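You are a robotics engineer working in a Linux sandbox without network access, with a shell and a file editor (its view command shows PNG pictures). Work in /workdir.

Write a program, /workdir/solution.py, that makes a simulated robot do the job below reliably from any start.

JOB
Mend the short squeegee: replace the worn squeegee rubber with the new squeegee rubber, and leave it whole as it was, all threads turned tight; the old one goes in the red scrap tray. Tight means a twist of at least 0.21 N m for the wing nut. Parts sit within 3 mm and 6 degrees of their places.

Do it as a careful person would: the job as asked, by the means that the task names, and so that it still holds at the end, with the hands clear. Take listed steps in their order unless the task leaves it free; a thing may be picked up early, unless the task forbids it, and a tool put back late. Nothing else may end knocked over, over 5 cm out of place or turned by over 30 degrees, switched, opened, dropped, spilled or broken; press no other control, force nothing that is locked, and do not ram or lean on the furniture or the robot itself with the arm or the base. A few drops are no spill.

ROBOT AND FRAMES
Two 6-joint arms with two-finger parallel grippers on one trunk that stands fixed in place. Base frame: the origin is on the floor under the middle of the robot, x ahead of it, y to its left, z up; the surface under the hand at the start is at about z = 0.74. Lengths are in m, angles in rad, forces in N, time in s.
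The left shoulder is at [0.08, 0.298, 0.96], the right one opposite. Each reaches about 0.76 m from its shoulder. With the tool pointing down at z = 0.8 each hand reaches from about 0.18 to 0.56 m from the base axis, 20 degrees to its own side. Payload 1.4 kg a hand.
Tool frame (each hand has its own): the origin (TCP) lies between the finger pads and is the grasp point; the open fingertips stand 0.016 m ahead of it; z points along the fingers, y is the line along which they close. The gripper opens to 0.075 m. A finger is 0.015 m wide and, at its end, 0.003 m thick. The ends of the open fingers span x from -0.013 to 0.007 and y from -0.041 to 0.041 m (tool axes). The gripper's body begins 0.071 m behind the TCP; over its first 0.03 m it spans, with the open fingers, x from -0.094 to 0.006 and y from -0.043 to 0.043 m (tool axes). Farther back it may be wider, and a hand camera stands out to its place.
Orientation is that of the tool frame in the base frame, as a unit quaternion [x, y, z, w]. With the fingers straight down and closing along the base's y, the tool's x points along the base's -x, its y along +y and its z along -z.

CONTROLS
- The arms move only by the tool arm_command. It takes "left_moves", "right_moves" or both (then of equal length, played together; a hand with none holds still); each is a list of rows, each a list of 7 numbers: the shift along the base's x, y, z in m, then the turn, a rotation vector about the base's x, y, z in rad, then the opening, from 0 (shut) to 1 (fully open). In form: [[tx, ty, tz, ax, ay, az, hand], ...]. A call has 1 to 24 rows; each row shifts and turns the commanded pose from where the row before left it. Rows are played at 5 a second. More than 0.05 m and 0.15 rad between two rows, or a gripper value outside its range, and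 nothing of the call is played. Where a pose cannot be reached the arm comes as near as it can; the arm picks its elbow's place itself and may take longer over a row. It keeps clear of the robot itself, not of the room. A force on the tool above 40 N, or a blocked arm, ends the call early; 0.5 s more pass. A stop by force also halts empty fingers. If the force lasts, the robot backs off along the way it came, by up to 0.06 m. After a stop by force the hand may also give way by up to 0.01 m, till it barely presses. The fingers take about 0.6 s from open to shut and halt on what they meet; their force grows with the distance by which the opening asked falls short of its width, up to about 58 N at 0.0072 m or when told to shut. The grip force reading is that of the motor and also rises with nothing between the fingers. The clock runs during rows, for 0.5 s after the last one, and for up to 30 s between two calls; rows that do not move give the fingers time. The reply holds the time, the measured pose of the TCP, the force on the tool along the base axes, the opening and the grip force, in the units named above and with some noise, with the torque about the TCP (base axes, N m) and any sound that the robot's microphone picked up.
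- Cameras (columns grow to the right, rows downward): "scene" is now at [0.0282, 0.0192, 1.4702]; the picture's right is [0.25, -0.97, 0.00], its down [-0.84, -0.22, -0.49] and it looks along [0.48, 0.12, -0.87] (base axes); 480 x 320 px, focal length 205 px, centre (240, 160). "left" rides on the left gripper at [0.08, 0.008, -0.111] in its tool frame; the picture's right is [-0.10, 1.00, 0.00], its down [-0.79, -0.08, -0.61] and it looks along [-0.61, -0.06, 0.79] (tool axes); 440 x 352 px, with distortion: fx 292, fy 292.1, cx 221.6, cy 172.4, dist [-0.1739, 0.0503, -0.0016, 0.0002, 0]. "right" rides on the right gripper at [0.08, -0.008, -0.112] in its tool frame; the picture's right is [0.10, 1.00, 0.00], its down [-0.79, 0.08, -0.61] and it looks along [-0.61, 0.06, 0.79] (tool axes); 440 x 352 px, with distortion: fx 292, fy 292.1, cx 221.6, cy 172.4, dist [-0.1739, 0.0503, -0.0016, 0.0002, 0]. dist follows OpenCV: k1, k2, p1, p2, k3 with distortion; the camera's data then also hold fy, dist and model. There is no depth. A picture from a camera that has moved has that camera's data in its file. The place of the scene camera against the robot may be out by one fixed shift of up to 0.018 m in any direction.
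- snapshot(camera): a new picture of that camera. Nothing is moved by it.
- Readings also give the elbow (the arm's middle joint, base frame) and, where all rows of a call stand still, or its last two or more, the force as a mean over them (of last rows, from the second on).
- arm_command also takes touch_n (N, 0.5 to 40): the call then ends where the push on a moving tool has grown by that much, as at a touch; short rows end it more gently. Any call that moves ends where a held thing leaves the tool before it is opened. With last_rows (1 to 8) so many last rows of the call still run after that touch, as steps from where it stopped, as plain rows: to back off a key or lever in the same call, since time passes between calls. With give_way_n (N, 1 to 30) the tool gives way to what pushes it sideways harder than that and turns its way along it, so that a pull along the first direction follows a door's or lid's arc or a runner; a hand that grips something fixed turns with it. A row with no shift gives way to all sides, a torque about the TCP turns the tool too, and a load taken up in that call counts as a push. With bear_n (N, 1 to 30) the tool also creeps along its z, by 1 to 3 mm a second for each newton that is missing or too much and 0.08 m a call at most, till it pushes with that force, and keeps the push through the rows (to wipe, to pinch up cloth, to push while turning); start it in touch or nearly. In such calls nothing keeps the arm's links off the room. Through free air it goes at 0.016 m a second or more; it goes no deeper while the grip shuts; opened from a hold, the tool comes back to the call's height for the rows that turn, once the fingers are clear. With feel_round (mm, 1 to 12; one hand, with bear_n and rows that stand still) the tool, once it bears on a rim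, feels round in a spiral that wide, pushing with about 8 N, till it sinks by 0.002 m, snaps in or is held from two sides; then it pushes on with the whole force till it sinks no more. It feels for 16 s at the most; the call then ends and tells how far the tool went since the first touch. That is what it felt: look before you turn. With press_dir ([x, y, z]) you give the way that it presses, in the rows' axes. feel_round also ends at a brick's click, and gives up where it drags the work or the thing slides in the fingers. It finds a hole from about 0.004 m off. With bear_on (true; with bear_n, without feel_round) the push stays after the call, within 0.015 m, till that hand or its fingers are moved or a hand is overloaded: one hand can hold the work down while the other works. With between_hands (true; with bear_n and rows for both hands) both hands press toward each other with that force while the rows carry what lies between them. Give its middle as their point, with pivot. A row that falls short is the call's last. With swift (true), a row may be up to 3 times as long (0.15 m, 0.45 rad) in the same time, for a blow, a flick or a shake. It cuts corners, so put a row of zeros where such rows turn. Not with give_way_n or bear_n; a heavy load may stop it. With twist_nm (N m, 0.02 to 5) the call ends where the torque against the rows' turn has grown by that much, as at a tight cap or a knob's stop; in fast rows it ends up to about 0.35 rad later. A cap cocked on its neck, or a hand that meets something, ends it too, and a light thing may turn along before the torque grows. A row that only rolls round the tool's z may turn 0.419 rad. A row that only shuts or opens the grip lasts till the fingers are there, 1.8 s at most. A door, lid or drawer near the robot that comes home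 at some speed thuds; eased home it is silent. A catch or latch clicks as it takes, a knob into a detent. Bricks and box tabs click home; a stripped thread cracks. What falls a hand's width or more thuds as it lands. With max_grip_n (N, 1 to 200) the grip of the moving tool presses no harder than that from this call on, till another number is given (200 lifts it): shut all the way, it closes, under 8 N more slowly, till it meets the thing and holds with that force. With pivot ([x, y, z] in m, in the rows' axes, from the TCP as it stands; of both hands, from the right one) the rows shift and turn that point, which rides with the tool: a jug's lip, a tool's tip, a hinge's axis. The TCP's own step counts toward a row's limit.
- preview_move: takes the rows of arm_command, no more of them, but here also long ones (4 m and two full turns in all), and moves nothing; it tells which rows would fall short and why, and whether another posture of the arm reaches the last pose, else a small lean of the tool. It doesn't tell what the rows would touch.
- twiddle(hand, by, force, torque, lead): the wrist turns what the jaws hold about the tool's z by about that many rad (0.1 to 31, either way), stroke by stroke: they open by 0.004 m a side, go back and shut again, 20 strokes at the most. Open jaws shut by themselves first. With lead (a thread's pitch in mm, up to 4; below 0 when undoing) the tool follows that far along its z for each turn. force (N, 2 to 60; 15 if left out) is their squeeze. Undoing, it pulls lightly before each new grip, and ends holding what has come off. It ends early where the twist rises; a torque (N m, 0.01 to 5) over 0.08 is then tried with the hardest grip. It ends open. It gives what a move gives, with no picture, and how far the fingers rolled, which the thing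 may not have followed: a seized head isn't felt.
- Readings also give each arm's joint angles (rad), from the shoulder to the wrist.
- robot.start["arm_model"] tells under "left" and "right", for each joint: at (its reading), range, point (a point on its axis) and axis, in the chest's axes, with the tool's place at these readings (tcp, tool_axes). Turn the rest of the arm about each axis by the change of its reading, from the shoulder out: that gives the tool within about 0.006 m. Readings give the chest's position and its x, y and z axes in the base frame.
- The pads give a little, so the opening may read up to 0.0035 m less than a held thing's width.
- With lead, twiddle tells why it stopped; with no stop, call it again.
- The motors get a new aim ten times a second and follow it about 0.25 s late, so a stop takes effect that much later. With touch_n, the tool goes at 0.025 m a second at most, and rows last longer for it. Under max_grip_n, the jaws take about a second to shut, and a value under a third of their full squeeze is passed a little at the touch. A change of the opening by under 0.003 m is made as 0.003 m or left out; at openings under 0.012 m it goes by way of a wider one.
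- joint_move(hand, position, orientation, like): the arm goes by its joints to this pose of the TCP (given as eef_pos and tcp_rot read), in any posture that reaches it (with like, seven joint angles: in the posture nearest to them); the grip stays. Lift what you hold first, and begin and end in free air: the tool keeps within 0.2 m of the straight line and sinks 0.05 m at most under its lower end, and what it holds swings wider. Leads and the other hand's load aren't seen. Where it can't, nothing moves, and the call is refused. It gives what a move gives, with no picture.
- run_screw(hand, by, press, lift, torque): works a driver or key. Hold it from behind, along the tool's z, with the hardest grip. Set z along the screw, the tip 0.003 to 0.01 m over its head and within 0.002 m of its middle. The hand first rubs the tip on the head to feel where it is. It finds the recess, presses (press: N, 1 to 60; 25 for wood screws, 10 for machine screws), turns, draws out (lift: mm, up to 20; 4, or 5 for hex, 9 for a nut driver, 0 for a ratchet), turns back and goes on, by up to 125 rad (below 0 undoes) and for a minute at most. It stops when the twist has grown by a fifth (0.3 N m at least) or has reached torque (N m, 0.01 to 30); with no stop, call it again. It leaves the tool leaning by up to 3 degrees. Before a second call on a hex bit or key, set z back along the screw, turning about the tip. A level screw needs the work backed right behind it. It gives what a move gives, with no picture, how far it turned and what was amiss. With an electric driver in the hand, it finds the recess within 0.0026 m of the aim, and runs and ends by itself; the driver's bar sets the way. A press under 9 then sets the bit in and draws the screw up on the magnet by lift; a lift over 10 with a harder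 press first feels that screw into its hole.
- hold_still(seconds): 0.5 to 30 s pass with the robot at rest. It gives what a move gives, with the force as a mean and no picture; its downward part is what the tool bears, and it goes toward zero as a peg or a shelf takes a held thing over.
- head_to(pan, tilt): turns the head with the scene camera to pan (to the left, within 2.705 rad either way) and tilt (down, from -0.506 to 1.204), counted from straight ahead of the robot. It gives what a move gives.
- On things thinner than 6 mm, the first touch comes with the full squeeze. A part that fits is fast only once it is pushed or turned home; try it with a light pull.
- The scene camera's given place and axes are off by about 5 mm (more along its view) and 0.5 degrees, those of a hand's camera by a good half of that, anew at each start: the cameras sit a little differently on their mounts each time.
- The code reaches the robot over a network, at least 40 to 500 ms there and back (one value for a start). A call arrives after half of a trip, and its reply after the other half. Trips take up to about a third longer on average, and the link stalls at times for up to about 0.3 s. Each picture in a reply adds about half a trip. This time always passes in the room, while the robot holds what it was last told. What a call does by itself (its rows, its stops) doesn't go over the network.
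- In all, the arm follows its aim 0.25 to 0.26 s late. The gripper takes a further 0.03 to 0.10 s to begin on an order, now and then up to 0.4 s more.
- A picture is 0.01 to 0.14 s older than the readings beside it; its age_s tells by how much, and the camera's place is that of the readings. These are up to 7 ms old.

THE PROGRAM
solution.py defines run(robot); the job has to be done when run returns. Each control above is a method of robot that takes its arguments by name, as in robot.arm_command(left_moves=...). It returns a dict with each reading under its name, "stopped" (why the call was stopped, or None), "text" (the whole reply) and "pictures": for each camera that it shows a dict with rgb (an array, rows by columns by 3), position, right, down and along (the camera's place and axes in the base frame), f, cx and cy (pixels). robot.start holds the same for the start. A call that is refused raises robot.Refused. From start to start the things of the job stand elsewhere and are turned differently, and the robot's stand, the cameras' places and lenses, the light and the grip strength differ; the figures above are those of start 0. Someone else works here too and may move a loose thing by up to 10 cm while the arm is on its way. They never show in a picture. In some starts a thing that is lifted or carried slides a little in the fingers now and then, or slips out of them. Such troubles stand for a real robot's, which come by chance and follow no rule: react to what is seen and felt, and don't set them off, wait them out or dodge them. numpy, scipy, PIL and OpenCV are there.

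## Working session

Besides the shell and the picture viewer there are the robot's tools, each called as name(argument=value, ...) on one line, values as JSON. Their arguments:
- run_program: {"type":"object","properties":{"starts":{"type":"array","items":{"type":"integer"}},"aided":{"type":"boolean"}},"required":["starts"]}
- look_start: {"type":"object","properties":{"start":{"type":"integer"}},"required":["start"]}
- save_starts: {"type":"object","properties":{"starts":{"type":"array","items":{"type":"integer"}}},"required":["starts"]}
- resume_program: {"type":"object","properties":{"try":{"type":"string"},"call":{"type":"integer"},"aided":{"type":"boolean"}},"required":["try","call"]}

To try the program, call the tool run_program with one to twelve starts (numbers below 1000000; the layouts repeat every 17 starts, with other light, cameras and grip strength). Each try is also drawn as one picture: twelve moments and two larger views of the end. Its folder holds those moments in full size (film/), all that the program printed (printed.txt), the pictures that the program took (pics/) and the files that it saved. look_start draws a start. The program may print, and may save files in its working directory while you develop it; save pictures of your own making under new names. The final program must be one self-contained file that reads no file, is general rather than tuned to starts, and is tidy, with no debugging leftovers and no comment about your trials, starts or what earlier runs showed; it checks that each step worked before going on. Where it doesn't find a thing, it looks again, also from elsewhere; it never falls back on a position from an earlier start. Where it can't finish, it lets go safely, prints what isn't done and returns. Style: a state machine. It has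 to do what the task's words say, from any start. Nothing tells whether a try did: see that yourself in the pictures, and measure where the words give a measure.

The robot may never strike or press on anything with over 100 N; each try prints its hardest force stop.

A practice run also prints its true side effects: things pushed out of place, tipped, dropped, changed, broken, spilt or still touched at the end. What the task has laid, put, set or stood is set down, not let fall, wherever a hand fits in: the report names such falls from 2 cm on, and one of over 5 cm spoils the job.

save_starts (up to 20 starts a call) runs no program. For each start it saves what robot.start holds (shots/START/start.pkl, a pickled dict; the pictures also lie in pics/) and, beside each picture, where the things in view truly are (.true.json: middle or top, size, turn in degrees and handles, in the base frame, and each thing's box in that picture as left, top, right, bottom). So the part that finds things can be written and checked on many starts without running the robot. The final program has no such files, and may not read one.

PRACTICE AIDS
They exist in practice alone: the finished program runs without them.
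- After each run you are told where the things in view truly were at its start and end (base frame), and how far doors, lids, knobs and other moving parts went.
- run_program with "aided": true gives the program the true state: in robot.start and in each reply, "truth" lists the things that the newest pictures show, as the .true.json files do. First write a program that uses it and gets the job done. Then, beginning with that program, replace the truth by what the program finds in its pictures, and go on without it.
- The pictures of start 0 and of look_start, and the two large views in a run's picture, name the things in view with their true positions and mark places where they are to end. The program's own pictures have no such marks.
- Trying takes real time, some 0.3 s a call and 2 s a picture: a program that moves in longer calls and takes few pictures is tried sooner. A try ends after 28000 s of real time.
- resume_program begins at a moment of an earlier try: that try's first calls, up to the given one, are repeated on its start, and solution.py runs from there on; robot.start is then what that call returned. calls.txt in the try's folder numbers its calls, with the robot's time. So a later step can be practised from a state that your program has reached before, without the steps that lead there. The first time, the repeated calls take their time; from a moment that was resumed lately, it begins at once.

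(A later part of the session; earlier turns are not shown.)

```bash
cd /workdir && ls && wc -l src/*.py && cat src/a_base.py src/b_view.py
```

```text
__pycache__
build.sh
core.py
dev.py
devlib.py
kin.py
mont.py
my
pics
runs
shots
solution.py
src
start0
t_ba.py
t_bar.py
t_fing.py
t_fing2.py
t_kin.py
t_map.py
t_nut.py
t_reach.py
t_reach2.py
t_reach3.py
t_slab.py
t_stud.py
t_tip.py
t_wide.py
t_z.py
vis.py
zoom.py
  128 src/a_base.py
  310 src/b_view.py
  173 src/c_board.py
  237 src/d_arm.py
  188 src/e_cell.py
  188 src/f_parts.py
  447 src/g_job.py
 1671 total
import cv2
import numpy as np
from scipy.optimize import least_squares
from scipy.spatial.transform import Rotation

# Work frame: origin on the board between the two studs, x toward the handle, y along the bar, z up.
BOARD_TOP = 0.749
STUD_Y = 0.045
STUD_TOP = 0.036
HUB_TOP = 0.009
PLATE_TOP = 0.006
BAR_HALF = np.array([0.011, 0.08, 0.004])
RUBBER_HALF = np.array([0.0225, 0.08, 0.0045])
RUBBER_HOLE_X = 0.0115
RUBBER_TOP = PLATE_TOP + 2 * RUBBER_HALF[2]
BAR_TOP = RUBBER_TOP + 2 * BAR_HALF[2]
TRAY_HALF = np.array([0.045, 0.1, 0.012])
TRAY_FLOOR = 0.004
THREAD_START = 0.029
PITCH = 0.001
HOLDER_BOX = (np.array([-0.036, -0.092, 0.0]), np.array([0.068, 0.092, 0.036]))
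FULL_OPEN = 0.075
TIP = 0.016
DEG = np.pi / 180
LEAN = 10 * DEG
GRIP_HEIGHT = 0.003
CARRY_HEIGHT = 0.047
SWING_OPEN = 0.043
TIGHT = 0.42
WRIST_STIFFNESS = 9.7
NUT_STIFFNESS = 0.65
TRIM_LIMIT = np.repeat([0.012, 0.08], 3)


class Trouble(Exception):
    """A step did not work."""


# ---------------------------------------------------------------- geometry

def turn(w):
    return cv2.Rodrigues(np.asarray(w, float))[0]


def turn_of(R):
    return Rotation.from_matrix(R).as_rotvec()


def frame(p=(0, 0, 0), R=np.eye(3)):
    T = np.eye(4)
    T[:3, :3], T[:3, 3] = R, p
    return T


def twist(x):
    return frame(x[:3], turn(x[3:6]))


def flat_frame(x, y, z, yaw):
    return frame((x, y, z), turn((0, 0, yaw)))


def inv(T):
    return frame(-T[:3, :3].T @ T[:3, 3], T[:3, :3].T)


def apply(T, P):
    return np.asarray(P) @ T[:3, :3].T + T[:3, 3]


def gap(A, B):
    """Shift and turn, in the outer axes, that lead from pose B to pose A."""
    return np.r_[A[:3, 3] - B[:3, 3], turn_of(A[:3, :3] @ B[:3, :3].T)]


def nudged(T, d):
    return frame(T[:3, 3] + d[:3], turn(d[3:6]) @ T[:3, :3])


def yaw_of(T):
    return np.arctan2(-T[0, 1], T[1, 1])


def wrap(angle, period=2 * np.pi):
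    return (angle + period / 2) % period - period / 2


def tool_frame(pose):
    """A pose is (x, y, z, yaw, lean): the point between the fingertips, and the lean toward the camera."""
    R = turn((0, 0, pose[3])) @ turn((0, -pose[4], 0)) @ np.diag([-1.0, 1.0, -1.0])
    return frame(pose[:3], R)


def pose_of(T, near):
    """The pose of a tool frame, with its yaw taken close to near."""
    yaw = near + wrap(yaw_of(T) - near)
    return np.r_[T[:3, 3], yaw, np.arctan2(T[:2, 2] @ (np.cos(yaw), np.sin(yaw)), -T[2, 2])]


def tilt_of(T):
    return np.arccos(np.clip(T[2, 2], -1, 1))


def level(T):
    return flat_frame(*T[:3, 3], yaw_of(T))


def apart(A, B):
    """How far two frames are from each other, their turn counted at the distance of a stud."""
    return np.linalg.norm(gap(A, B) * np.repeat([1, STUD_Y], 3))


def unit(v):
    return v / np.linalg.norm(v, axis=-1, keepdims=True)


def disk(r):
    return cv2.getStructuringElement(cv2.MORPH_ELLIPSE, (2 * r + 1, 2 * r + 1))


def ramp(x, lo, hi):
    return np.clip((x - lo) / (hi - lo), 0, 1).astype(np.float32)


def sample(image, uv):
    return cv2.remap(image, uv.astype(np.float32), None, cv2.INTER_LINEAR, borderMode=cv2.BORDER_REPLICATE)


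# ---------------------------------------------------------------- pictures

class View:
    """A picture and the pose T of its camera."""

    def __init__(self, picture):
        self.rgb = np.asarray(picture["rgb"])
        self.h, self.w = self.rgb.shape[:2]
        self.f = np.array([picture["f"], picture.get("fy", picture["f"])], float)
        self.c = np.array([picture["cx"], picture["cy"]], float) - 0.5
        self.dist = np.array(picture.get("dist", np.zeros(5)), float)
        axes = np.array([picture["right"], picture["down"], picture["along"]], float).T
        self.read = frame(picture["position"], Rotation.from_matrix(axes).as_matrix())
        self.T = self.read
        self.log = np.log(self.rgb.astype(np.float32) + 8)
        soft = cv2.GaussianBlur(self.log, (0, 0), 0.8)
        self.warmth = soft[..., 0] - soft[..., 2]
        self.greenness = soft[..., 1] - (soft[..., 0] + soft[..., 2]) / 2
        self.lightness = soft.mean(2)
        self.tone = self.wood = self.tensor = self.tool = None
        self.sure = False
        self.hidden = np.zeros((self.h, self.w), np.uint8)

    @property
    def eye(self):
        return self.T[:3, 3]

    def gradients(self):
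        """The products xx, xy and yy of the colour gradient."""
        if self.tensor is None:
            soft = cv2.GaussianBlur(self.log, (0, 0), 0.7)
            grey = soft.mean(2, keepdims=True)
            gx, gy = (cv2.Sobel(np.concatenate([grey, 2 * (soft - grey)], 2), -1, *d) / 8 for d in ((1, 0), (0, 1)))
            self.tensor = np.stack([(gx * gx).sum(2), (gx * gy).sum(2), (gy * gy).sum(2)], -1)
        return self.tensor

    def lens(self, Q):
        z = np.maximum(Q[..., 2], 1e-3)
        x, y = Q[..., 0] / z, Q[..., 1] / z
        k1, k2, p1, p2, k3 = self.dist.tolist()
        r2 = np.minimum(x * x + y * y, 2.5)
        k = 1 + r2 * (k1 + r2 * (k2 + r2 * k3))
        u = x * k + 2 * p1 * x * y + p2 * (r2 + 2 * x * x)
        v = y * k + p1 * (r2 + 2 * y * y) + 2 * p2 * x * y
        (fx, fy), (cx, cy) = self.f.tolist(), self.c.tolist()
        return np.stack([u * fx + cx, v * fy + cy], -1)

    def pixels(self, P):
        return self.lens((np.asarray(P) - self.eye) @ self.T[:3, :3])

    def inside(self, uv, margin=0):
        return (uv >= margin).all(-1) & (uv < np.array([self.w, self.h]) - 1 - margin).all(-1)

    def rays(self, uv):
        K = np.array([[self.f[0], 0, self.c[0]], [0, self.f[1], self.c[1]], [0, 0, 1]])
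        n = cv2.undistortPointsIter(np.asarray(uv, float).reshape(-1, 1, 2), K, self.dist, None, None,
                                    (cv2.TERM_CRITERIA_COUNT, 20, 0)).reshape(-1, 2)
        return np.c_[n, np.ones(len(n))] @ self.T[:3, :3].T

    def hit(self, uv, z=0.0):
        d = self.rays(uv)
        return self.eye + d * ((z - self.eye[2]) / d[:, 2])[:, None]

    def grid(self, plane, shape, step):
        """Pixels of a grid that starts at the origin of the frame plane and runs along its x and y."""
        M = (inv(self.T) @ plane).astype(np.float32)
        i = np.arange(shape[0], dtype=np.float32)[:, None, None] * step
        j = np.arange(shape[1], dtype=np.float32)[None, :, None] * step
        return self.lens(M[:3, 3] + i * M[:3, 0] + j * M[:3, 1]).astype(np.float32)

    def slide(self, P):
        """How the board points P under fixed pixels move when the camera is nudged."""
        d = P - self.eye
        J = np.concatenate([np.tile(np.eye(3), (len(d), 1, 1)), np.cross(d[:, None], np.eye(3))], 2)
        return J[:, :2] - (d[:, :2] / d[:, 2:])[:, :, None] * J[:, 2:]

    def cover(self, T, lo, hi):
        """Mask of the box from lo to hi in the frame T."""
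        axes = [np.linspace(a, b, n) for a, b, n in zip(lo, hi, (5, 7, 2))]
        uv = self.pixels(apply(T, np.stack(np.meshgrid(*axes), -1).reshape(-1, 3)))
        mask = np.zeros((self.h, self.w), np.uint8)
        cv2.fillConvexPoly(mask, cv2.convexHull(np.clip(uv, -2000, 2000).round().astype(np.int32)), 1)
        return mask

    def tone_at(self, P):
        """The typical colour of the picture at the points P."""
        uv = self.pixels(P)
        u, v = uv[self.inside(uv)].round().astype(int).T
        lit = self.lightness[v, u] > np.percentile(self.lightness[v, u], 80) - 0.5
        return np.array([np.median(c[v, u][lit]) for c in (self.warmth, self.greenness, self.lightness)])

    def mark_wood(self, margin=0.0):
        """Marks the bare board with its specks."""
        warm, green, light = self.tone
        m = (abs(self.warmth - warm) < 0.17) & (abs(self.greenness - green) < 0.07) & (self.lightness > light - 0.9)
        m = cv2.morphologyEx(m.astype(np.uint8), cv2.MORPH_OPEN, disk(2))
        _, label, stats, _ = cv2.connectedComponentsWithStats(1 - m, connectivity=4)
        speck = stats[:, cv2.CC_STAT_AREA] < 700
        speck[0] = True
        grow = np.array([margin, margin, 0])
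        m = speck[label].astype(np.uint8) * (1 - self.cover(np.eye(4), HOLDER_BOX[0] - grow, HOLDER_BOX[1] + grow))
        m[[0, -1]] = m[:, [0, -1]] = 0
        self.wood = cv2.erode(m, disk(3))

    def colour(self, name):
        """How much each pixel has that colour, from 0 to 1, judged against the board's tone."""
        warm, green, light = (c - t for c, t in zip((self.warmth, self.greenness, self.lightness), self.tone))
        if name == "dark":
            return ramp(light, -0.55, -1.0) * ramp(warm, 0.35, 0.1) * ramp(green, 0.25, 0.1)
        if name == "green":
            return ramp(green, 0.15, 0.4)
        if name == "red":
            return ramp(green, -0.2, -0.38) * ramp(warm, 0.2, 0.5)
        return ramp(warm, 0.2, 0.45) * ramp(green, -0.25, -0.12)


def find_pattern(views, z, centre, reach, yaws, patches, step=0.002):
    """Finds a flat pattern at the height z. A patch is (colour, weight, x from, x to, half length).

    Returns its frame and how well it fits, 1 at best."""
    rim = int(np.ceil(max(max(abs(p[2]), abs(p[3]), p[4]) for p in patches) / step)) + 1
    n = int(reach / step) + rim
    plane = frame((centre[0] - n * step, centre[1] - n * step, z))
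    seen, colours = 0, {p[0]: 0 for p in patches}
    for view in views:
        uv = view.grid(plane, (2 * n + 1, 2 * n + 1), step)
        weight = cv2.remap(1 - view.hidden.astype(np.float32), uv, None, cv2.INTER_NEAREST)
        seen = seen + weight
        for name in colours:
            colours[name] = colours[name] + weight * cv2.remap(view.colour(name), uv, None, cv2.INTER_LINEAR)
    layers = {name: c / np.maximum(seen, 1) for name, c in colours.items()}
    layers["seen"] = np.minimum(seen, 1)
    best, m = (-np.inf, None), 2 * (n - rim) + 1
    for yaw in yaws:
        M = cv2.getRotationMatrix2D((n, n), -yaw / DEG, 1)
        sums = {name: cv2.integral(cv2.warpAffine(layer, M, seen.shape)) for name, layer in layers.items()}
        fit = 0
        for name, weight, x0, x1, half in patches:
            a, b, c, d = (rim + int(round(e / step + 0.5 + 1e-6)) for e in (x0, x1, -half, half))
            total, area = (S[b:b + m, d:d + m] - S[a:a + m, d:d + m] - S[b:b + m, c:c + m] + S[a:a + m, c:c + m]
                           for S in (sums[name], sums["seen"]))
            size = (b - a) * (d - c)
            fit = fit + weight * (total + 0.25 * (size - area)) / size
        i, j = np.unravel_index(np.argmax(fit), fit.shape)
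        if fit[i, j] > best[0]:
            best = (fit[i, j], flat_frame(centre[0], centre[1], z, yaw) @ frame(((i + rim - n) * step, (j + rim - n) * step, 0)))
    return best[1], best[0]


def slab_pattern(colour, half, border=0.008):
    """A rectangle of one colour with none of it round about."""
    x, y = half[:2]
    ratio = (x + border) * (y + border) / (x * y)
    return [(colour, 1 + 0.5 / (ratio - 1), -x, x, y), (colour, -0.5 * ratio / (ratio - 1), -x - border, x + border, y + border)]


SQUEEGEE_PATTERN = [("dark", 0.4, -0.011, 0.011, 0.08), ("orange", 0.5, -0.034, -0.011, 0.08),
                    ("orange", 0.4, 0.035, 0.059, 0.08), ("orange", -0.3, -0.011, 0.03, 0.08),
                    ("orange", -0.6, -0.06, 0.085, 0.12), ("dark", -0.5, -0.06, 0.085, 0.12)]


def box_outline(eye, half, step=0.003):
    """Points along the outline of a box about the origin as seen from eye, with directions and inner points."""
    points, along = [], []
    for k in range(3):
        a, b = (i for i in range(3) if i != k)
        for sa in (-1, 1):
            for sb in (-1, 1):
                if (sa * eye[a] > half[a]) != (sb * eye[b] > half[b]):
                    q = np.zeros((max(2, int(2 * half[k] / step)), 3))
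                    q[:, k] = np.linspace(-1, 1, len(q)) * (half[k] - 0.002)
                    q[:, a], q[:, b] = sa * half[a], sb * half[b]
                    points.append(q)
                    along.append(np.tile(np.eye(3)[k], (len(q), 1)))
    points, along = np.vstack(points), np.vstack(along)
    return points, along, points * along


def finger_outline(width):
    """The same for the two fingertips, from the point between them, in the tool's axes."""
    edges = [((5.8, 0.7, 0), (5.8, 1.9, 0), 3), ((5.8, 2.9, -2), (5.8, 5.5, -16), 12),
             ((3.8, 0, 0), (-3.9, 0, 0), 7), ((-7.6, 0, -2), (-23.1, 0.4, -20), 12)]
    points = np.vstack([np.linspace(a, b, n) for a, b, n in edges]) / 1000 + (0, width / 2 + 0.0003, 0)
    along = np.vstack([np.tile(unit(np.subtract(b, a)), (n, 1)) for a, b, n in edges])
    inner = np.tile((0, width / 2 + 0.002, -0.01), (len(points), 1))
    return tuple(np.vstack([a, a * (1, -1, 1)]) for a in (points, along, inner))


def outline_pixels(view, T, outline):
    """Pixels and outward normals of an outline that is given in the frame T."""
    points, along, inner = outline
    uv = view.pixels(apply(T, points))
    normal = unit((view.pixels(apply(T, points + along * 1e-4)) - uv)[:, ::-1] * (1, -1))
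    return uv, normal * np.sign(((uv - view.pixels(apply(T, inner))) * normal).sum(1))[:, None]


def find_edges(image, uv, normal, reach, least):
    """Along each normal, the place where the image falls most steeply."""
    d = np.arange(-reach - 1.5, reach + 1.6, 0.5)
    side = normal[:, ::-1] * (1, -1)
    profile = sum(sample(image, (uv + side * k)[:, None] + normal[:, None] * d[:, None]) for k in (-1, 0, 1)) / 3
    fall, d = (profile[:, :-4] - profile[:, 4:]) / 2, d[2:-2]
    k = np.argmax(fall[:, 1:-1] * (1 - 0.4 * (d[1:-1] / (reach + 1)) ** 2), 1) + 1
    a, b, c = (fall[np.arange(len(k)), k + i] for i in (-1, 0, 1))
    offset = d[k] + 0.5 * np.clip((a - c) / np.minimum(2 * (a - 2 * b + c), -1e-9), -1, 1)
    return uv + normal * offset[:, None], (b > least) & (b >= a) & (b >= c)


def fit_outline(shots, place, spread, reaches, least=4.0):
    """Fits an outline to the edges in pictures.

    A shot is (view, image that is high inside the outline, outline as a function of the frame, hidden
    pixels or None); place gives the frame from parameters that are expected within spread of zero.
    Returns the parameters and the share of the outline in view that was found."""
    x = np.zeros(len(spread) + 1)
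    for reach in reaches:
        seen, expected = [], 0
        for view, image, shape, hidden in shots:
            outline = shape(place(x))
            uv, normal = outline_pixels(view, place(x), outline)
            visible = view.inside(uv, 3)
            if hidden is not None:
                visible &= sample(hidden, uv[None])[0] == 0
            edge, ok = find_edges(image, uv, normal, reach, least)
            ok &= visible
            expected += visible.sum()
            seen.append((view, outline[0][ok], edge[ok], normal[ok]))

        def misses(y):
            T = place(y)
            return np.concatenate([((v.pixels(apply(T, P)) - e) * n).sum(1) + y[-1] for v, P, e, n in seen])

        scale, prior = max(0.3, reach / 8), np.r_[spread, 0.3]
        for _ in range(4):
            r = misses(x)
            J = np.stack([(misses(x + e) - r) / 1e-3 for e in np.diag(prior) * 1e-3], 1)
            w = 1 / (1 + (r / scale) ** 2) / (2 * scale) ** 2
            x = x - prior * np.linalg.solve((J.T * w) @ J + np.eye(len(x)), (J.T * w) @ r + x / prior)
    return x[:-1], (abs(misses(x)) < 0.8).sum() / max(expected, 20)


def box_shape(view, half):
    return lambda T: box_outline(apply(inv(T), view.eye), half)


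def darkness(view):
    return -np.minimum(view.rgb.max(2), 130).astype(np.float32)


def circle_edges(x, y, z, radius, n):
    a = (np.arange(n) + 0.5) * 2 * np.pi / n
    return np.c_[x + radius * np.cos(a), y + radius * np.sin(a), z + 0 * a, -np.sin(a), np.cos(a), 0 * a]


def line_edges(a, b, n):
    a, b = np.array(a, float), np.array(b, float)
    return np.c_[a + (np.arange(n)[:, None] + 0.5) / n * (b - a), np.tile(unit(b - a), (n, 1))]


def nut_edges():
    """Points and directions of the edges on a wing nut's upper side; its wings lie along x."""
    edges = [circle_edges(0, 0, HUB_TOP, 0.0065, 28), circle_edges(0, 0, HUB_TOP, 0.003, 16)]
    for s in (-1, 1):
        root, peak, end = (np.array([s * r, 0, z]) for r, z in ((0.0055, HUB_TOP), (0.0112, 0.0187), (0.0152, 0.0177)))
        side = np.array([0, 0.0018, 0])
        edges += [line_edges(a + t, b + t, n) for a, b, n in ((root, peak, 4), (peak, end, 3)) for t in (side, -side)]
        edges += [line_edges(a - side, a + side, 2) for a in (peak, end)]
    return np.vstack(edges)


def stud_edges(eye, foot):
    """The same for a stud that shows from the height foot up, as seen from eye."""
    side = 0.003 * unit(np.cross(eye, (0, 0, 1)))
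    rim = circle_edges(0, 0, STUD_TOP - 0.0007, 0.003, 20)
    return np.vstack([circle_edges(0, 0, STUD_TOP, 0.0023, 14), rim[rim[:, :2] @ eye[:2] < 0]]
                     + [line_edges(t + (0, 0, foot + 0.001), t + (0, 0, STUD_TOP - 0.001), 8) for t in (side, -side)])


def edge_fit(view, edges, frames):
    """How clearly the edges show, from 0 to 1, with the thing in each of the frames."""
    M = (inv(view.T) @ frames).astype(np.float32)
    points, along = (edges[:, k:k + 3].astype(np.float32) @ M[:, :3, :3].transpose(0, 2, 1) for k in (0, 3))
    points += M[:, None, :3, 3]
    uv = view.lens(points)
    t = unit(view.lens(points + along * np.float32(1e-3)) - uv)
    J = cv2.remap(view.gradients(), uv, None, cv2.INTER_CUBIC)
    across = J[..., 0] * t[..., 1] ** 2 - 2 * J[..., 1] * t[..., 0] * t[..., 1] + J[..., 2] * t[..., 0] ** 2
    across, askew = np.sqrt(np.maximum([across, J[..., 0] + J[..., 2] - across], 0))
    seen = cv2.remap(1 - view.hidden, uv, None, cv2.INTER_NEAREST)
    return (seen * (across - askew) / (across + askew + 0.05)).sum(1) / np.maximum(seen.sum(1), 0.7 * len(edges))


def match_edges(shots, T, reach, step):
    """Seeks a thing within reach of the frame T: shifts and turns about its own axes.

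    A shot is (view, edges). Returns the best frame and its fit."""
    reach, step = np.array(reach, float), np.array(step, float)
    best, counts = np.zeros(6), np.round(reach / step)
    for _ in range(7):
        X = best + np.stack(np.meshgrid(*(np.arange(-n, n + 1) for n in counts)), -1).reshape(-1, 6) * step
        frames = np.tile(np.eye(4), (len(X), 1, 1))
        frames[:, :3, 3], frames[:, :3, :3] = X[:, :3], Rotation.from_rotvec(X[:, 3:]).as_matrix()
        frames = T @ frames
        fit = np.concatenate([np.mean([edge_fit(view, edges, frames[k:k + 4000]) for view, edges in shots], 0)
                              for k in range(0, len(X), 4000)])
        k = np.argmax(fit)
        best, counts, step = X[k], np.sign(reach), step * 0.6
    return frames[k], fit[k]
```

```bash
cd /workdir && cat src/c_board.py src/d_arm.py
```

```text
# ---------------------------------------------------------------- the board as a landmark

class Board:
    """A top view of the board's grain and specks, made from the hands' pictures; it tells where a camera is."""
    STEP, BLOCK, BLOCKS = 0.0007, 16, (30, 74)
    CORNER = np.array([-0.2, -0.41, 0.0])

    def __init__(self):
        self.views = []
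        self.map = None
        i, j = np.meshgrid(*((np.arange(n) + 0.5) * self.BLOCK - 0.5 for n in self.BLOCKS), indexing="ij")
        self.centres = self.CORNER + np.stack([i, j, 0 * i], -1) * self.STEP

    def top_view(self, view):
        """The fine pattern of the wood in a picture, where it is valid, and its first block; or None."""
        uv = view.pixels(self.centres)
        seen = (cv2.remap(view.wood, uv.astype(np.float32), None, cv2.INTER_NEAREST) > 0)
        seen &= np.linalg.norm(self.centres - view.eye, axis=-1) < 0.45
        if not seen.any():
            return None
        at = np.argwhere(seen)
        lo, hi = np.maximum(at.min(0) - 1, 0), np.minimum(at.max(0) + 2, self.BLOCKS)
        uv = view.grid(frame(self.CORNER + np.r_[lo, 0] * self.BLOCK * self.STEP), (hi - lo) * self.BLOCK, self.STEP)
        mask = cv2.remap(view.wood, uv, None, cv2.INTER_NEAREST).astype(np.float32)
        image = cv2.remap(view.log, uv, None, cv2.INTER_LINEAR) * mask[..., None]
        fine, broad = (cv2.GaussianBlur(image, (0, 0), s) / np.maximum(cv2.GaussianBlur(mask, (0, 0), s), 1e-3)[..., None]
                       for s in (1.3, 4.0))
        return (fine - broad) * mask[..., None], cv2.erode(mask, disk(3)), lo

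    def shifts(self, A, B):
        """Block by block, the normal equations for the shift between two top views; or None."""
        if A is None or B is None:
            return None
        lo = np.maximum(A[2], B[2])
        size = np.minimum(*(X[2] + np.array(X[1].shape) // self.BLOCK for X in (A, B))) - lo
        if size.min() < 1:
            return None
        cut_a, cut_b = (tuple(slice(s * self.BLOCK, (s + n) * self.BLOCK) for s, n in zip(lo - X[2], size)) for X in (A, B))
        mask, a, b = A[1][cut_a] * B[1][cut_b], A[0][cut_a], B[0][cut_b]
        if mask.sum() < 2000:
            return None

        def mean(X):
            X = X[..., 0] + X[..., 1] + X[..., 2] if X.ndim == 3 else X
            return cv2.resize(X * mask, size[::-1].tolist(), interpolation=cv2.INTER_AREA).astype(float)

        filled, aa, bb = mean(mask), mean(a * a), mean(b * b)
        likeness = mean(a * b) / np.sqrt(aa * bb + 1e-14)
        ka, kb = (np.kron((e + 1e-7) ** -0.5, np.ones((self.BLOCK,) * 2)).astype(np.float32)[..., None] for e in (aa, bb))
        gx, gy = ((cv2.Sobel(a, -1, *d) * ka + cv2.Sobel(b, -1, *d) * kb) / 16 for d in ((0, 1), (1, 0)))
        diff, ok = a * ka - b * kb, (filled > 0.3) & (likeness > 0.55)
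        if ok.sum() < 8:
            return None
        weight, xy = (filled * 6 / (1.02 - likeness))[ok, None], mean(gx * gy)
        H = np.stack([mean(gx * gx), xy, xy, mean(gy * gy)], -1)[ok] * weight / self.STEP ** 2
        r = np.stack([mean(gx * diff), mean(gy * diff)], -1)[ok] * weight / self.STEP
        return self.centres[tuple((np.argwhere(ok) + lo).T)], H.reshape(-1, 2, 2), r, ok.sum() / (filled > 0.3).sum()

    @staticmethod
    def solve(terms, spread, pull):
        """Robust least squares over terms (columns, J, H, r), with a prior toward pull."""
        x = np.zeros(len(spread))
        for _ in range(4):
            A, g = np.diag(spread ** -2.0), pull / spread ** 2
            for columns, J, H, r in terms:
                e = r - np.einsum("nab,nb->na", H, J @ x[columns])
                miss = (e * np.linalg.solve(H + 1e3 * np.eye(2), e[..., None])[..., 0]).sum(1)
                Jw = J / (1 + miss / (2 * np.median(miss) + 1))[:, None, None]
                A[np.ix_(columns, columns)] += np.einsum("nai,naj->ij", Jw, H @ J)
                g[columns] += np.einsum("nai,na->i", Jw, r)
            x = np.linalg.solve(A, g)
        return x

    def draw(self):
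        shape = tuple(n * self.BLOCK for n in self.BLOCKS)
        total, weights = np.zeros(shape + (3,), np.float32), np.zeros(shape, np.float32)
        for view in self.views:
            image, mask, lo = self.top_view(view)
            blocks = tuple(slice(s, s + n // self.BLOCK) for s, n in zip(lo, mask.shape))
            cut = tuple(slice(s.start * self.BLOCK, s.stop * self.BLOCK) for s in blocks)
            d = np.linalg.norm(self.centres[blocks] - view.eye, axis=-1)
            sharp = cv2.resize(((view.eye[2] / d) ** 2 * (0.25 / d) ** 4).astype(np.float32), mask.shape[::-1])
            weight = sharp * mask * cv2.blur(mask, (9, 9))
            total[cut] += image * weight[..., None]
            weights[cut] += weight
        self.map = total / np.maximum(weights, 1e-9)[..., None], (weights > 0).astype(np.float32), np.zeros(2, int)

    def match_specks(self, view, reach):
        """Corrects the camera's pose roughly, from specks that are sought within reach."""
        top = self.top_view(view)
        if top is None:
            return
        image, mask, known, known_mask = (cv2.resize(X, None, fx=0.5, fy=0.5, interpolation=cv2.INTER_AREA)
                                          for X in (top[0] * top[1][..., None], top[1], *self.map[:2]))
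        lo, pad, h = top[2] * self.BLOCK // 2, int(reach / self.STEP / 2) + 1, 8
        known = cv2.copyMakeBorder(known, pad, pad, pad, pad, cv2.BORDER_CONSTANT, value=0)
        corner = cv2.cornerMinEigenVal(image.mean(2), 7) * (cv2.blur(mask, (9, 9)) > 0.9) * (cv2.blur(mask, (17, 17)) > 0.7)
        corner *= known_mask[lo[0]:lo[0] + mask.shape[0], lo[1]:lo[1] + mask.shape[1]] > 0.5
        corner[:h] = corner[-h - 1:] = corner[:, :h] = corner[:, -h - 1:] = 0
        peaks = np.argwhere((corner == cv2.dilate(corner, disk(6))) & (corner > 0))
        pairs = []
        for i, j in sorted(peaks.tolist(), key=lambda p: -corner[p[0], p[1]])[:60]:
            patch, (a, b) = image[i - h:i + h + 1, j - h:j + h + 1], lo + (i, j)
            window = known[a - h:a + h + 1 + 2 * pad, b - h:b + h + 1 + 2 * pad]
            energy = cv2.boxFilter((window ** 2).sum(2), -1, (2 * h + 1,) * 2, normalize=False)[h:-h, h:-h]
            own = (patch ** 2).sum()
            fit = cv2.matchTemplate(window, patch, cv2.TM_CCORR) / np.sqrt(np.maximum(energy, 0.3 * own) * own)
            _, best, _, (db, da) = cv2.minMaxLoc(fit)
            if best > 0.55:
                pairs.append(((a, b, -0.25), (a + da - pad, b + db - pad, -0.25)))
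        if len(pairs) < 6:
            return
        here, there = self.CORNER + (np.array(pairs).transpose(1, 0, 2) * 2 + 0.5) * self.STEP
        _, agree = cv2.estimateAffine2D(here[:, :2] * 1e3, there[:, :2] * 1e3, ransacReprojThreshold=1.5 + reach * 80)
        if agree is None or agree.sum() < 6:
            return
        weight, uv, moved = agree[:, 0].astype(float), view.pixels(here), np.zeros(6)
        firm = np.repeat([2 / reach, 0.5 / reach], 3) ** 2
        for k in range(8):
            P = view.hit(uv)
            miss, J = (there - P)[:, :2] / 0.001, view.slide(P) / 0.001
            if k > 1:
                weight = 1 / (1 + (miss ** 2).sum(1) / 2) ** 2
            d = np.linalg.solve(np.einsum("n,nai,naj->ij", weight, J, J) + np.diag(firm),
                                np.einsum("n,nai,na->i", weight, J, miss) - moved * firm)
            view.T, moved = nudged(view.T, d), moved + d

    def locate(self, view, reach):
        """Finds the camera's pose from a guess that is good to about reach. Tells whether it did."""
        for r in (reach, 0.008) if reach > 0.012 else (reach,):
            view.mark_wood(0.002 + r / 4)
            self.match_specks(view, r)
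        view.mark_wood(0.002)
        moved = np.zeros(6)
        for _ in range(10):
            found = self.shifts(self.top_view(view), self.map)
            if found is None:
                return False
            J = view.slide(found[0])
            d = self.solve([(np.arange(6), J, *found[1:3])], np.repeat([0.003, 0.015], 3), -moved)
            view.T, moved = nudged(view.T, d), moved + d
            if abs(J @ d).mean() < 1.5e-5:
                break
        view.quality = len(found[0]), found[3]
        return len(found[0]) >= 30 and found[3] > 0.6

    def adjust(self, rounds):
        """Makes the poses of all the map's pictures agree with each other."""
        n = len(self.views)
        for _ in range(rounds if n > 1 else 0):
            tops, terms = [self.top_view(v) for v in self.views], []
            for a in range(n):
                for b in range(a):
                    found = self.shifts(tops[a], tops[b])
                    if found is not None:
                        J = np.concatenate([self.views[a].slide(found[0]), -self.views[b].slide(found[0])], 2)
                        terms.append((np.r_[6 * a:6 * a + 6, 6 * b:6 * b + 6], J, *found[1:3]))
            x = self.solve(terms, np.tile(np.repeat([0.01, 0.05], 3), n), np.zeros(6 * n)).reshape(n, 6)
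            for view, d in zip(self.views, x):
                view.T = nudged(view.T, d)
            if abs(x[:, :3]).max() < 1e-4:
                break
        self.draw()

    def rebase(self, origin, scale=1.0):
        """Makes the frame origin the work frame, and scale the unit of length."""
        for view in self.views:
            view.T = inv(origin) @ view.T
            view.T[:3, 3] /= scale
            view.mark_wood(0.002)
        self.draw()


# ---------------------------------------------------------------- the arms

class Chain:
    """The joints of one arm; its tool frames lie between the fingertips."""

    def __init__(self, model, chest):
        self.used = [i for i, axis in enumerate(model["axis"]) if np.linalg.norm(axis) > 0.5]
        self.at = np.array(model["at"])[self.used]
        self.range = np.array(model["range"])[self.used]
        self.points = apply(chest, np.array(model["point"])[self.used])
        self.axes = unit(np.array(model["axis"], float)[self.used]) @ chest[:3, :3].T
        axes = Rotation.from_matrix(np.array(model["tool_axes"]).T).as_matrix()
        self.tool = chest @ frame(model["tcp"], axes) @ frame((0, 0, TIP))

    def forward(self, q):
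        T, axes, points = np.eye(4), [], []
        for axis, point, angle in zip(self.axes, self.points, q - self.at):
            axes.append(T[:3, :3] @ axis)
            points.append(apply(T, point))
            R = turn(axis * angle)
            T = T @ frame(point - R @ point, R)
        T = T @ self.tool
        return T, np.c_[np.cross(axes, T[:3, 3] - points), axes].T

    def inverse(self, T, q):
        """The joint angles for T, from the guess q, and whether they reach it."""
        for _ in range(40):
            now, J = self.forward(q)
            e = gap(T, now)
            if abs(e).max() < 2e-5:
                return q, True
            step = np.linalg.solve(J.T @ J + 2e-6 * np.eye(6), J.T @ e)
            q = q + step * min(1.0, 0.4 / abs(step).max())
            q[2] = max(q[2], 0.05)
        return q, False


class Hand:
    """One arm. It learns from its pictures how its true poses differ from its readings."""
    # Joint offsets, sag of three joints, the work frame's place, the tool's seat against its camera.
    SPREAD = np.r_[[0.04] * 6, [0.04] * 3, [0.02] * 3, 0.004, 0.004, 0.06, [0.0008] * 3, [0.005] * 3]

    def __init__(self, robot, side):
        self.robot, self.side = robot, side
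        self.sign = 1 if side == "left" else -1
        start = robot.start
        self.chain = Chain(start["arm_model"][side], frame(start["chest position"], np.array(start["chest axes"]).T))
        self.note(start)
        self.opening = self.width
        self.mount = inv(self.read) @ View(start["pictures"][side]).read
        self.load = None
        self.parked = False
        self.pose = np.zeros(5)
        self.forget()

    def forget(self):
        """Begins with the plain readings."""
        self.work = frame((0, 0, -BOARD_TOP))
        self.camera_shift = np.eye(4)
        self.errors, self.unread = np.zeros(len(self.SPREAD)), np.zeros(6)
        self.sights, self.tone = [], None
        self.take_pose()

    def note(self, reply):
        def value(name):
            return reply[f"{self.side}_{name}"]

        self.reply = reply
        self.read = frame(value("eef_pos"), Rotation.from_quat(value("tcp_rot")).as_matrix()) @ frame((0, 0, TIP))
        self.q = np.array(value("joint angles"))[self.chain.used]
        self.width, self.squeeze = value("width"), value("gripper_force")
        self.force = np.array(reply.get(f"{self.side}_mean force", value("ft_force")))
        self.moment = np.array(value("moment"))

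    # -- readings and true poses

    def bend(self, J):
        return self.errors[:6] + np.r_[0, self.errors[6:9] * J[2, 1:4], 0, 0]

    def model(self, read, q):
        """The true pose at a reading, and its derivative by the errors."""
        plain, J = self.chain.forward(q)
        bent, K = self.chain.forward(q + self.bend(J))
        outer = twist(self.errors[9:15]) @ self.work
        T = outer @ bent @ inv(plain) @ read @ twist(self.errors[15:])
        K = np.kron(np.eye(2), outer[:3, :3]) @ K
        lever = np.eye(6)
        lever[:3, 3:] = np.cross(T[:3, 3], np.eye(3))
        return T, np.c_[K, K[:, 1:4] * J[2, 1:4], lever, np.kron(np.eye(2), T[:3, :3])]

    def reading_for(self, T, q):
        """The reading at which the tool truly is at T, its joint angles, and whether the arm gets there."""
        bent = inv(twist(self.errors[9:15]) @ self.work) @ T @ inv(twist(self.errors[15:]))
        q, reached = self.chain.inverse(bent, q)
        now, J = self.chain.forward(q)
        q = q - self.bend(J)
        return self.chain.forward(q)[0] @ inv(now) @ bent, q, reached

    def believed(self):
        return self.model(self.read, self.q)[0]

    def where(self):
        """The tool's true pose: the readings, and what the last picture showed beyond them."""
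        return nudged(self.believed(), self.unread)

    def twisting(self):
        """The torque with which the wrist strives to turn clockwise, its own friction included."""
        return (self.moment[2] - gap(self.aim, self.read)[5] * WRIST_STIFFNESS) / 2

    def learn(self, rounds=2):
        noise = np.repeat([0.001, 0.003], 3)
        for _ in range(rounds):
            A, g = np.diag(self.SPREAD ** -2.0), -self.errors / self.SPREAD ** 2
            for k, (view, q) in enumerate(self.sights):
                T, J = self.model(view.read @ inv(self.mount), q)
                e = gap(self.tool_in(view), T) / noise
                J = J / noise[:, None]
                weight = 1 / (1 + e @ e / 30) if k < len(self.sights) - 1 and len(self.sights) > 8 else 1.0
                A, g = A + weight * J.T @ J, g + weight * J.T @ e
            self.errors = self.errors + np.linalg.solve(A, g)

    def tool_in(self, view):
        return view.T @ inv(self.mount) @ self.camera_shift

    def picture(self):
        """A picture, with the camera's pose as the readings suggest it."""
        view = View(self.robot.snapshot(camera=self.side)["pictures"][self.side])
        view.T = self.model(view.read @ inv(self.mount), self.q)[0] @ inv(self.camera_shift) @ self.mount
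        view.tone = self.tone
        return view

    def calibrate_camera(self, view):
        """Finds where the fingertips are before the camera. Tells whether it did."""
        saved, outline = view.T, finger_outline(self.width)
        view.T = self.mount
        image = -np.minimum(view.rgb.max(2), 130).astype(np.float32)
        uv, normal = outline_pixels(view, np.eye(4), outline)
        steps = np.stack(np.meshgrid(*[np.arange(-20, 21)] * 2), -1).reshape(-1, 1, 2)
        contrast = sample(image, uv + steps - 2 * normal) - sample(image, uv + steps + 2 * normal)
        best = steps[np.argmax(np.clip(contrast, -30, 30).sum(1)), 0]
        guess = frame(self.mount[:3, :2] @ (best / view.f) * inv(self.mount)[2, 3])
        x, share = fit_outline([(view, image, lambda T: outline, None)], lambda y: guess @ twist(y),
                               np.repeat([0.004, 0.004], 3), (5, 3, 2, 2))
        view.T = saved
        if share > 0.75:
            self.camera_shift = guess @ twist(x)
        return share > 0.75

    # -- reach

    def shoulder(self):
        return apply(self.work, self.chain.points[0] + (0, 0, 0.04))

    def bearing(self, point):
        """The direction from the shoulder to a point; the wrist turns equally far to both sides of it."""
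        return np.arctan2(*(point[:2] - self.shoulder()[:2])[::-1])

    def cant(self, pose):
        """The small turn toward the shoulder that keeps the elbow bent at the edge of the arm's reach."""
        arm = apply(tool_frame(pose), (-0.044, 0, -0.25)) - self.shoulder()
        return unit(np.cross(arm, (0, 0, 1))) * np.clip((np.linalg.norm(arm) - 0.522) / 0.25, 0, 0.1)

    def frame_of(self, pose):
        return nudged(tool_frame(pose), np.r_[0, 0, 0, self.cant(pose)])

    def guess_joints(self, pose):
        bearing = self.bearing(pose)
        return np.array([-self.sign * (bearing - yaw_of(self.work)), 0.7, 1.3, 1.1, np.pi / 2, self.sign * (pose[3] - bearing)])

    def margin(self, pose):
        """How far the joints stay from their limits and the elbow from straight; below zero, out of reach."""
        _, q, reached = self.reading_for(self.frame_of(pose), self.guess_joints(pose))
        spare = np.minimum(q - self.chain.range[:, 0], self.chain.range[:, 1] - q) - 0.05
        return min(spare.min(), (spare[2] - 0.1) / 4 - np.linalg.norm(self.cant(pose))) if reached else -1.0

    # -- moving

    def take_pose(self):
        """Goes on from where the tool is."""
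        self.pose = np.r_[pose_of(self.where(), self.sign * (self.q[5] - self.q[0]) + yaw_of(self.work))[:4], self.pose[4]]
        self.aim, self.trim = self.read, gap(self.believed(), self.frame_of(self.pose))

    def send(self, rows, **options):
        """Plays rows. Returns why they ended early, or None."""
        for k in range(0, len(rows), 24):
            self.note(self.robot.arm_command(**{f"{self.side}_moves": np.asarray(rows[k:k + 24]).tolist()}, **options))
            why = self.reply["stopped"] or ("out of reach" if "out of reach" in self.reply["text"] else None)
            if why:
                self.take_pose()
                return why
        return None

    def rows_to(self, pose, trim, pace, spin):
        delta, q, rows = pose - self.pose, self.q, []
        n = int(np.ceil(max(np.linalg.norm(delta[:3]) / pace, np.linalg.norm(delta[3:]) / spin, 1)))
        aims = [self.reading_for(nudged(self.frame_of(self.pose), self.trim), q)[0]]
        for s in np.arange(1, n + 1) / n:
            aim, q, _ = self.reading_for(nudged(self.frame_of(self.pose + s * delta), self.trim + s * (trim - self.trim)), q)
            aims.append(aim)
        tcp = [aim @ frame((0, 0, -TIP)) for aim in aims]
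        lag = gap(tcp[0], self.aim @ frame((0, 0, -TIP)))
        last = self.aim @ frame((0, 0, -TIP))
        for k in range(1, n + 1):
            target = nudged(tcp[k], -lag * (1 - k / n))
            step = gap(target, last)
            parts = int(np.ceil(max(np.linalg.norm(step[:3]) / 0.049, np.linalg.norm(step[3:]) / max(0.149, spin * 1.04), 1)))
            rows += [np.r_[step / parts, min(1.0, self.opening / FULL_OPEN)]] * parts
            last = target
        self.pose, self.trim, self.aim = pose, trim, aims[-1]
        return rows

    def move(self, *poses, trim=None, pace=0.035, spin=0.14, rest=0, **options):
        """Goes through the poses in straight lines. Returns why it ended early, or None."""
        rows = []
        for pose in poses:
            rows += self.rows_to(np.array(pose, float), self.trim if trim is None else trim, pace, spin)
        rows += [np.r_[np.zeros(6), rows[-1][6]]] * rest
        if spin > 0.15:
            options["swift"] = True
        return self.send(rows, **options)

    def miss(self):
        return gap(self.frame_of(self.pose), self.where())

    def correct(self, pose, gain=(0.7, 0.7, 0.8)):
        """Goes on to pose, making up for most of what the tool now misses."""
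        trim = self.trim + self.miss() * np.r_[gain, 0.6, 0.6, 0.6]
        return self.move(pose, trim=np.clip(trim, -TRIM_LIMIT, TRIM_LIMIT), pace=0.004, rest=2)

    def jaws(self, opening, **options):
        self.opening = opening
        return self.send([np.r_[np.zeros(6), min(1.0, opening / FULL_OPEN)]], **options)

    def shifted(self, x=0.0, y=0.0, z=0.0, yaw=0.0):
        return self.pose + (x, y, z, yaw, 0)
```

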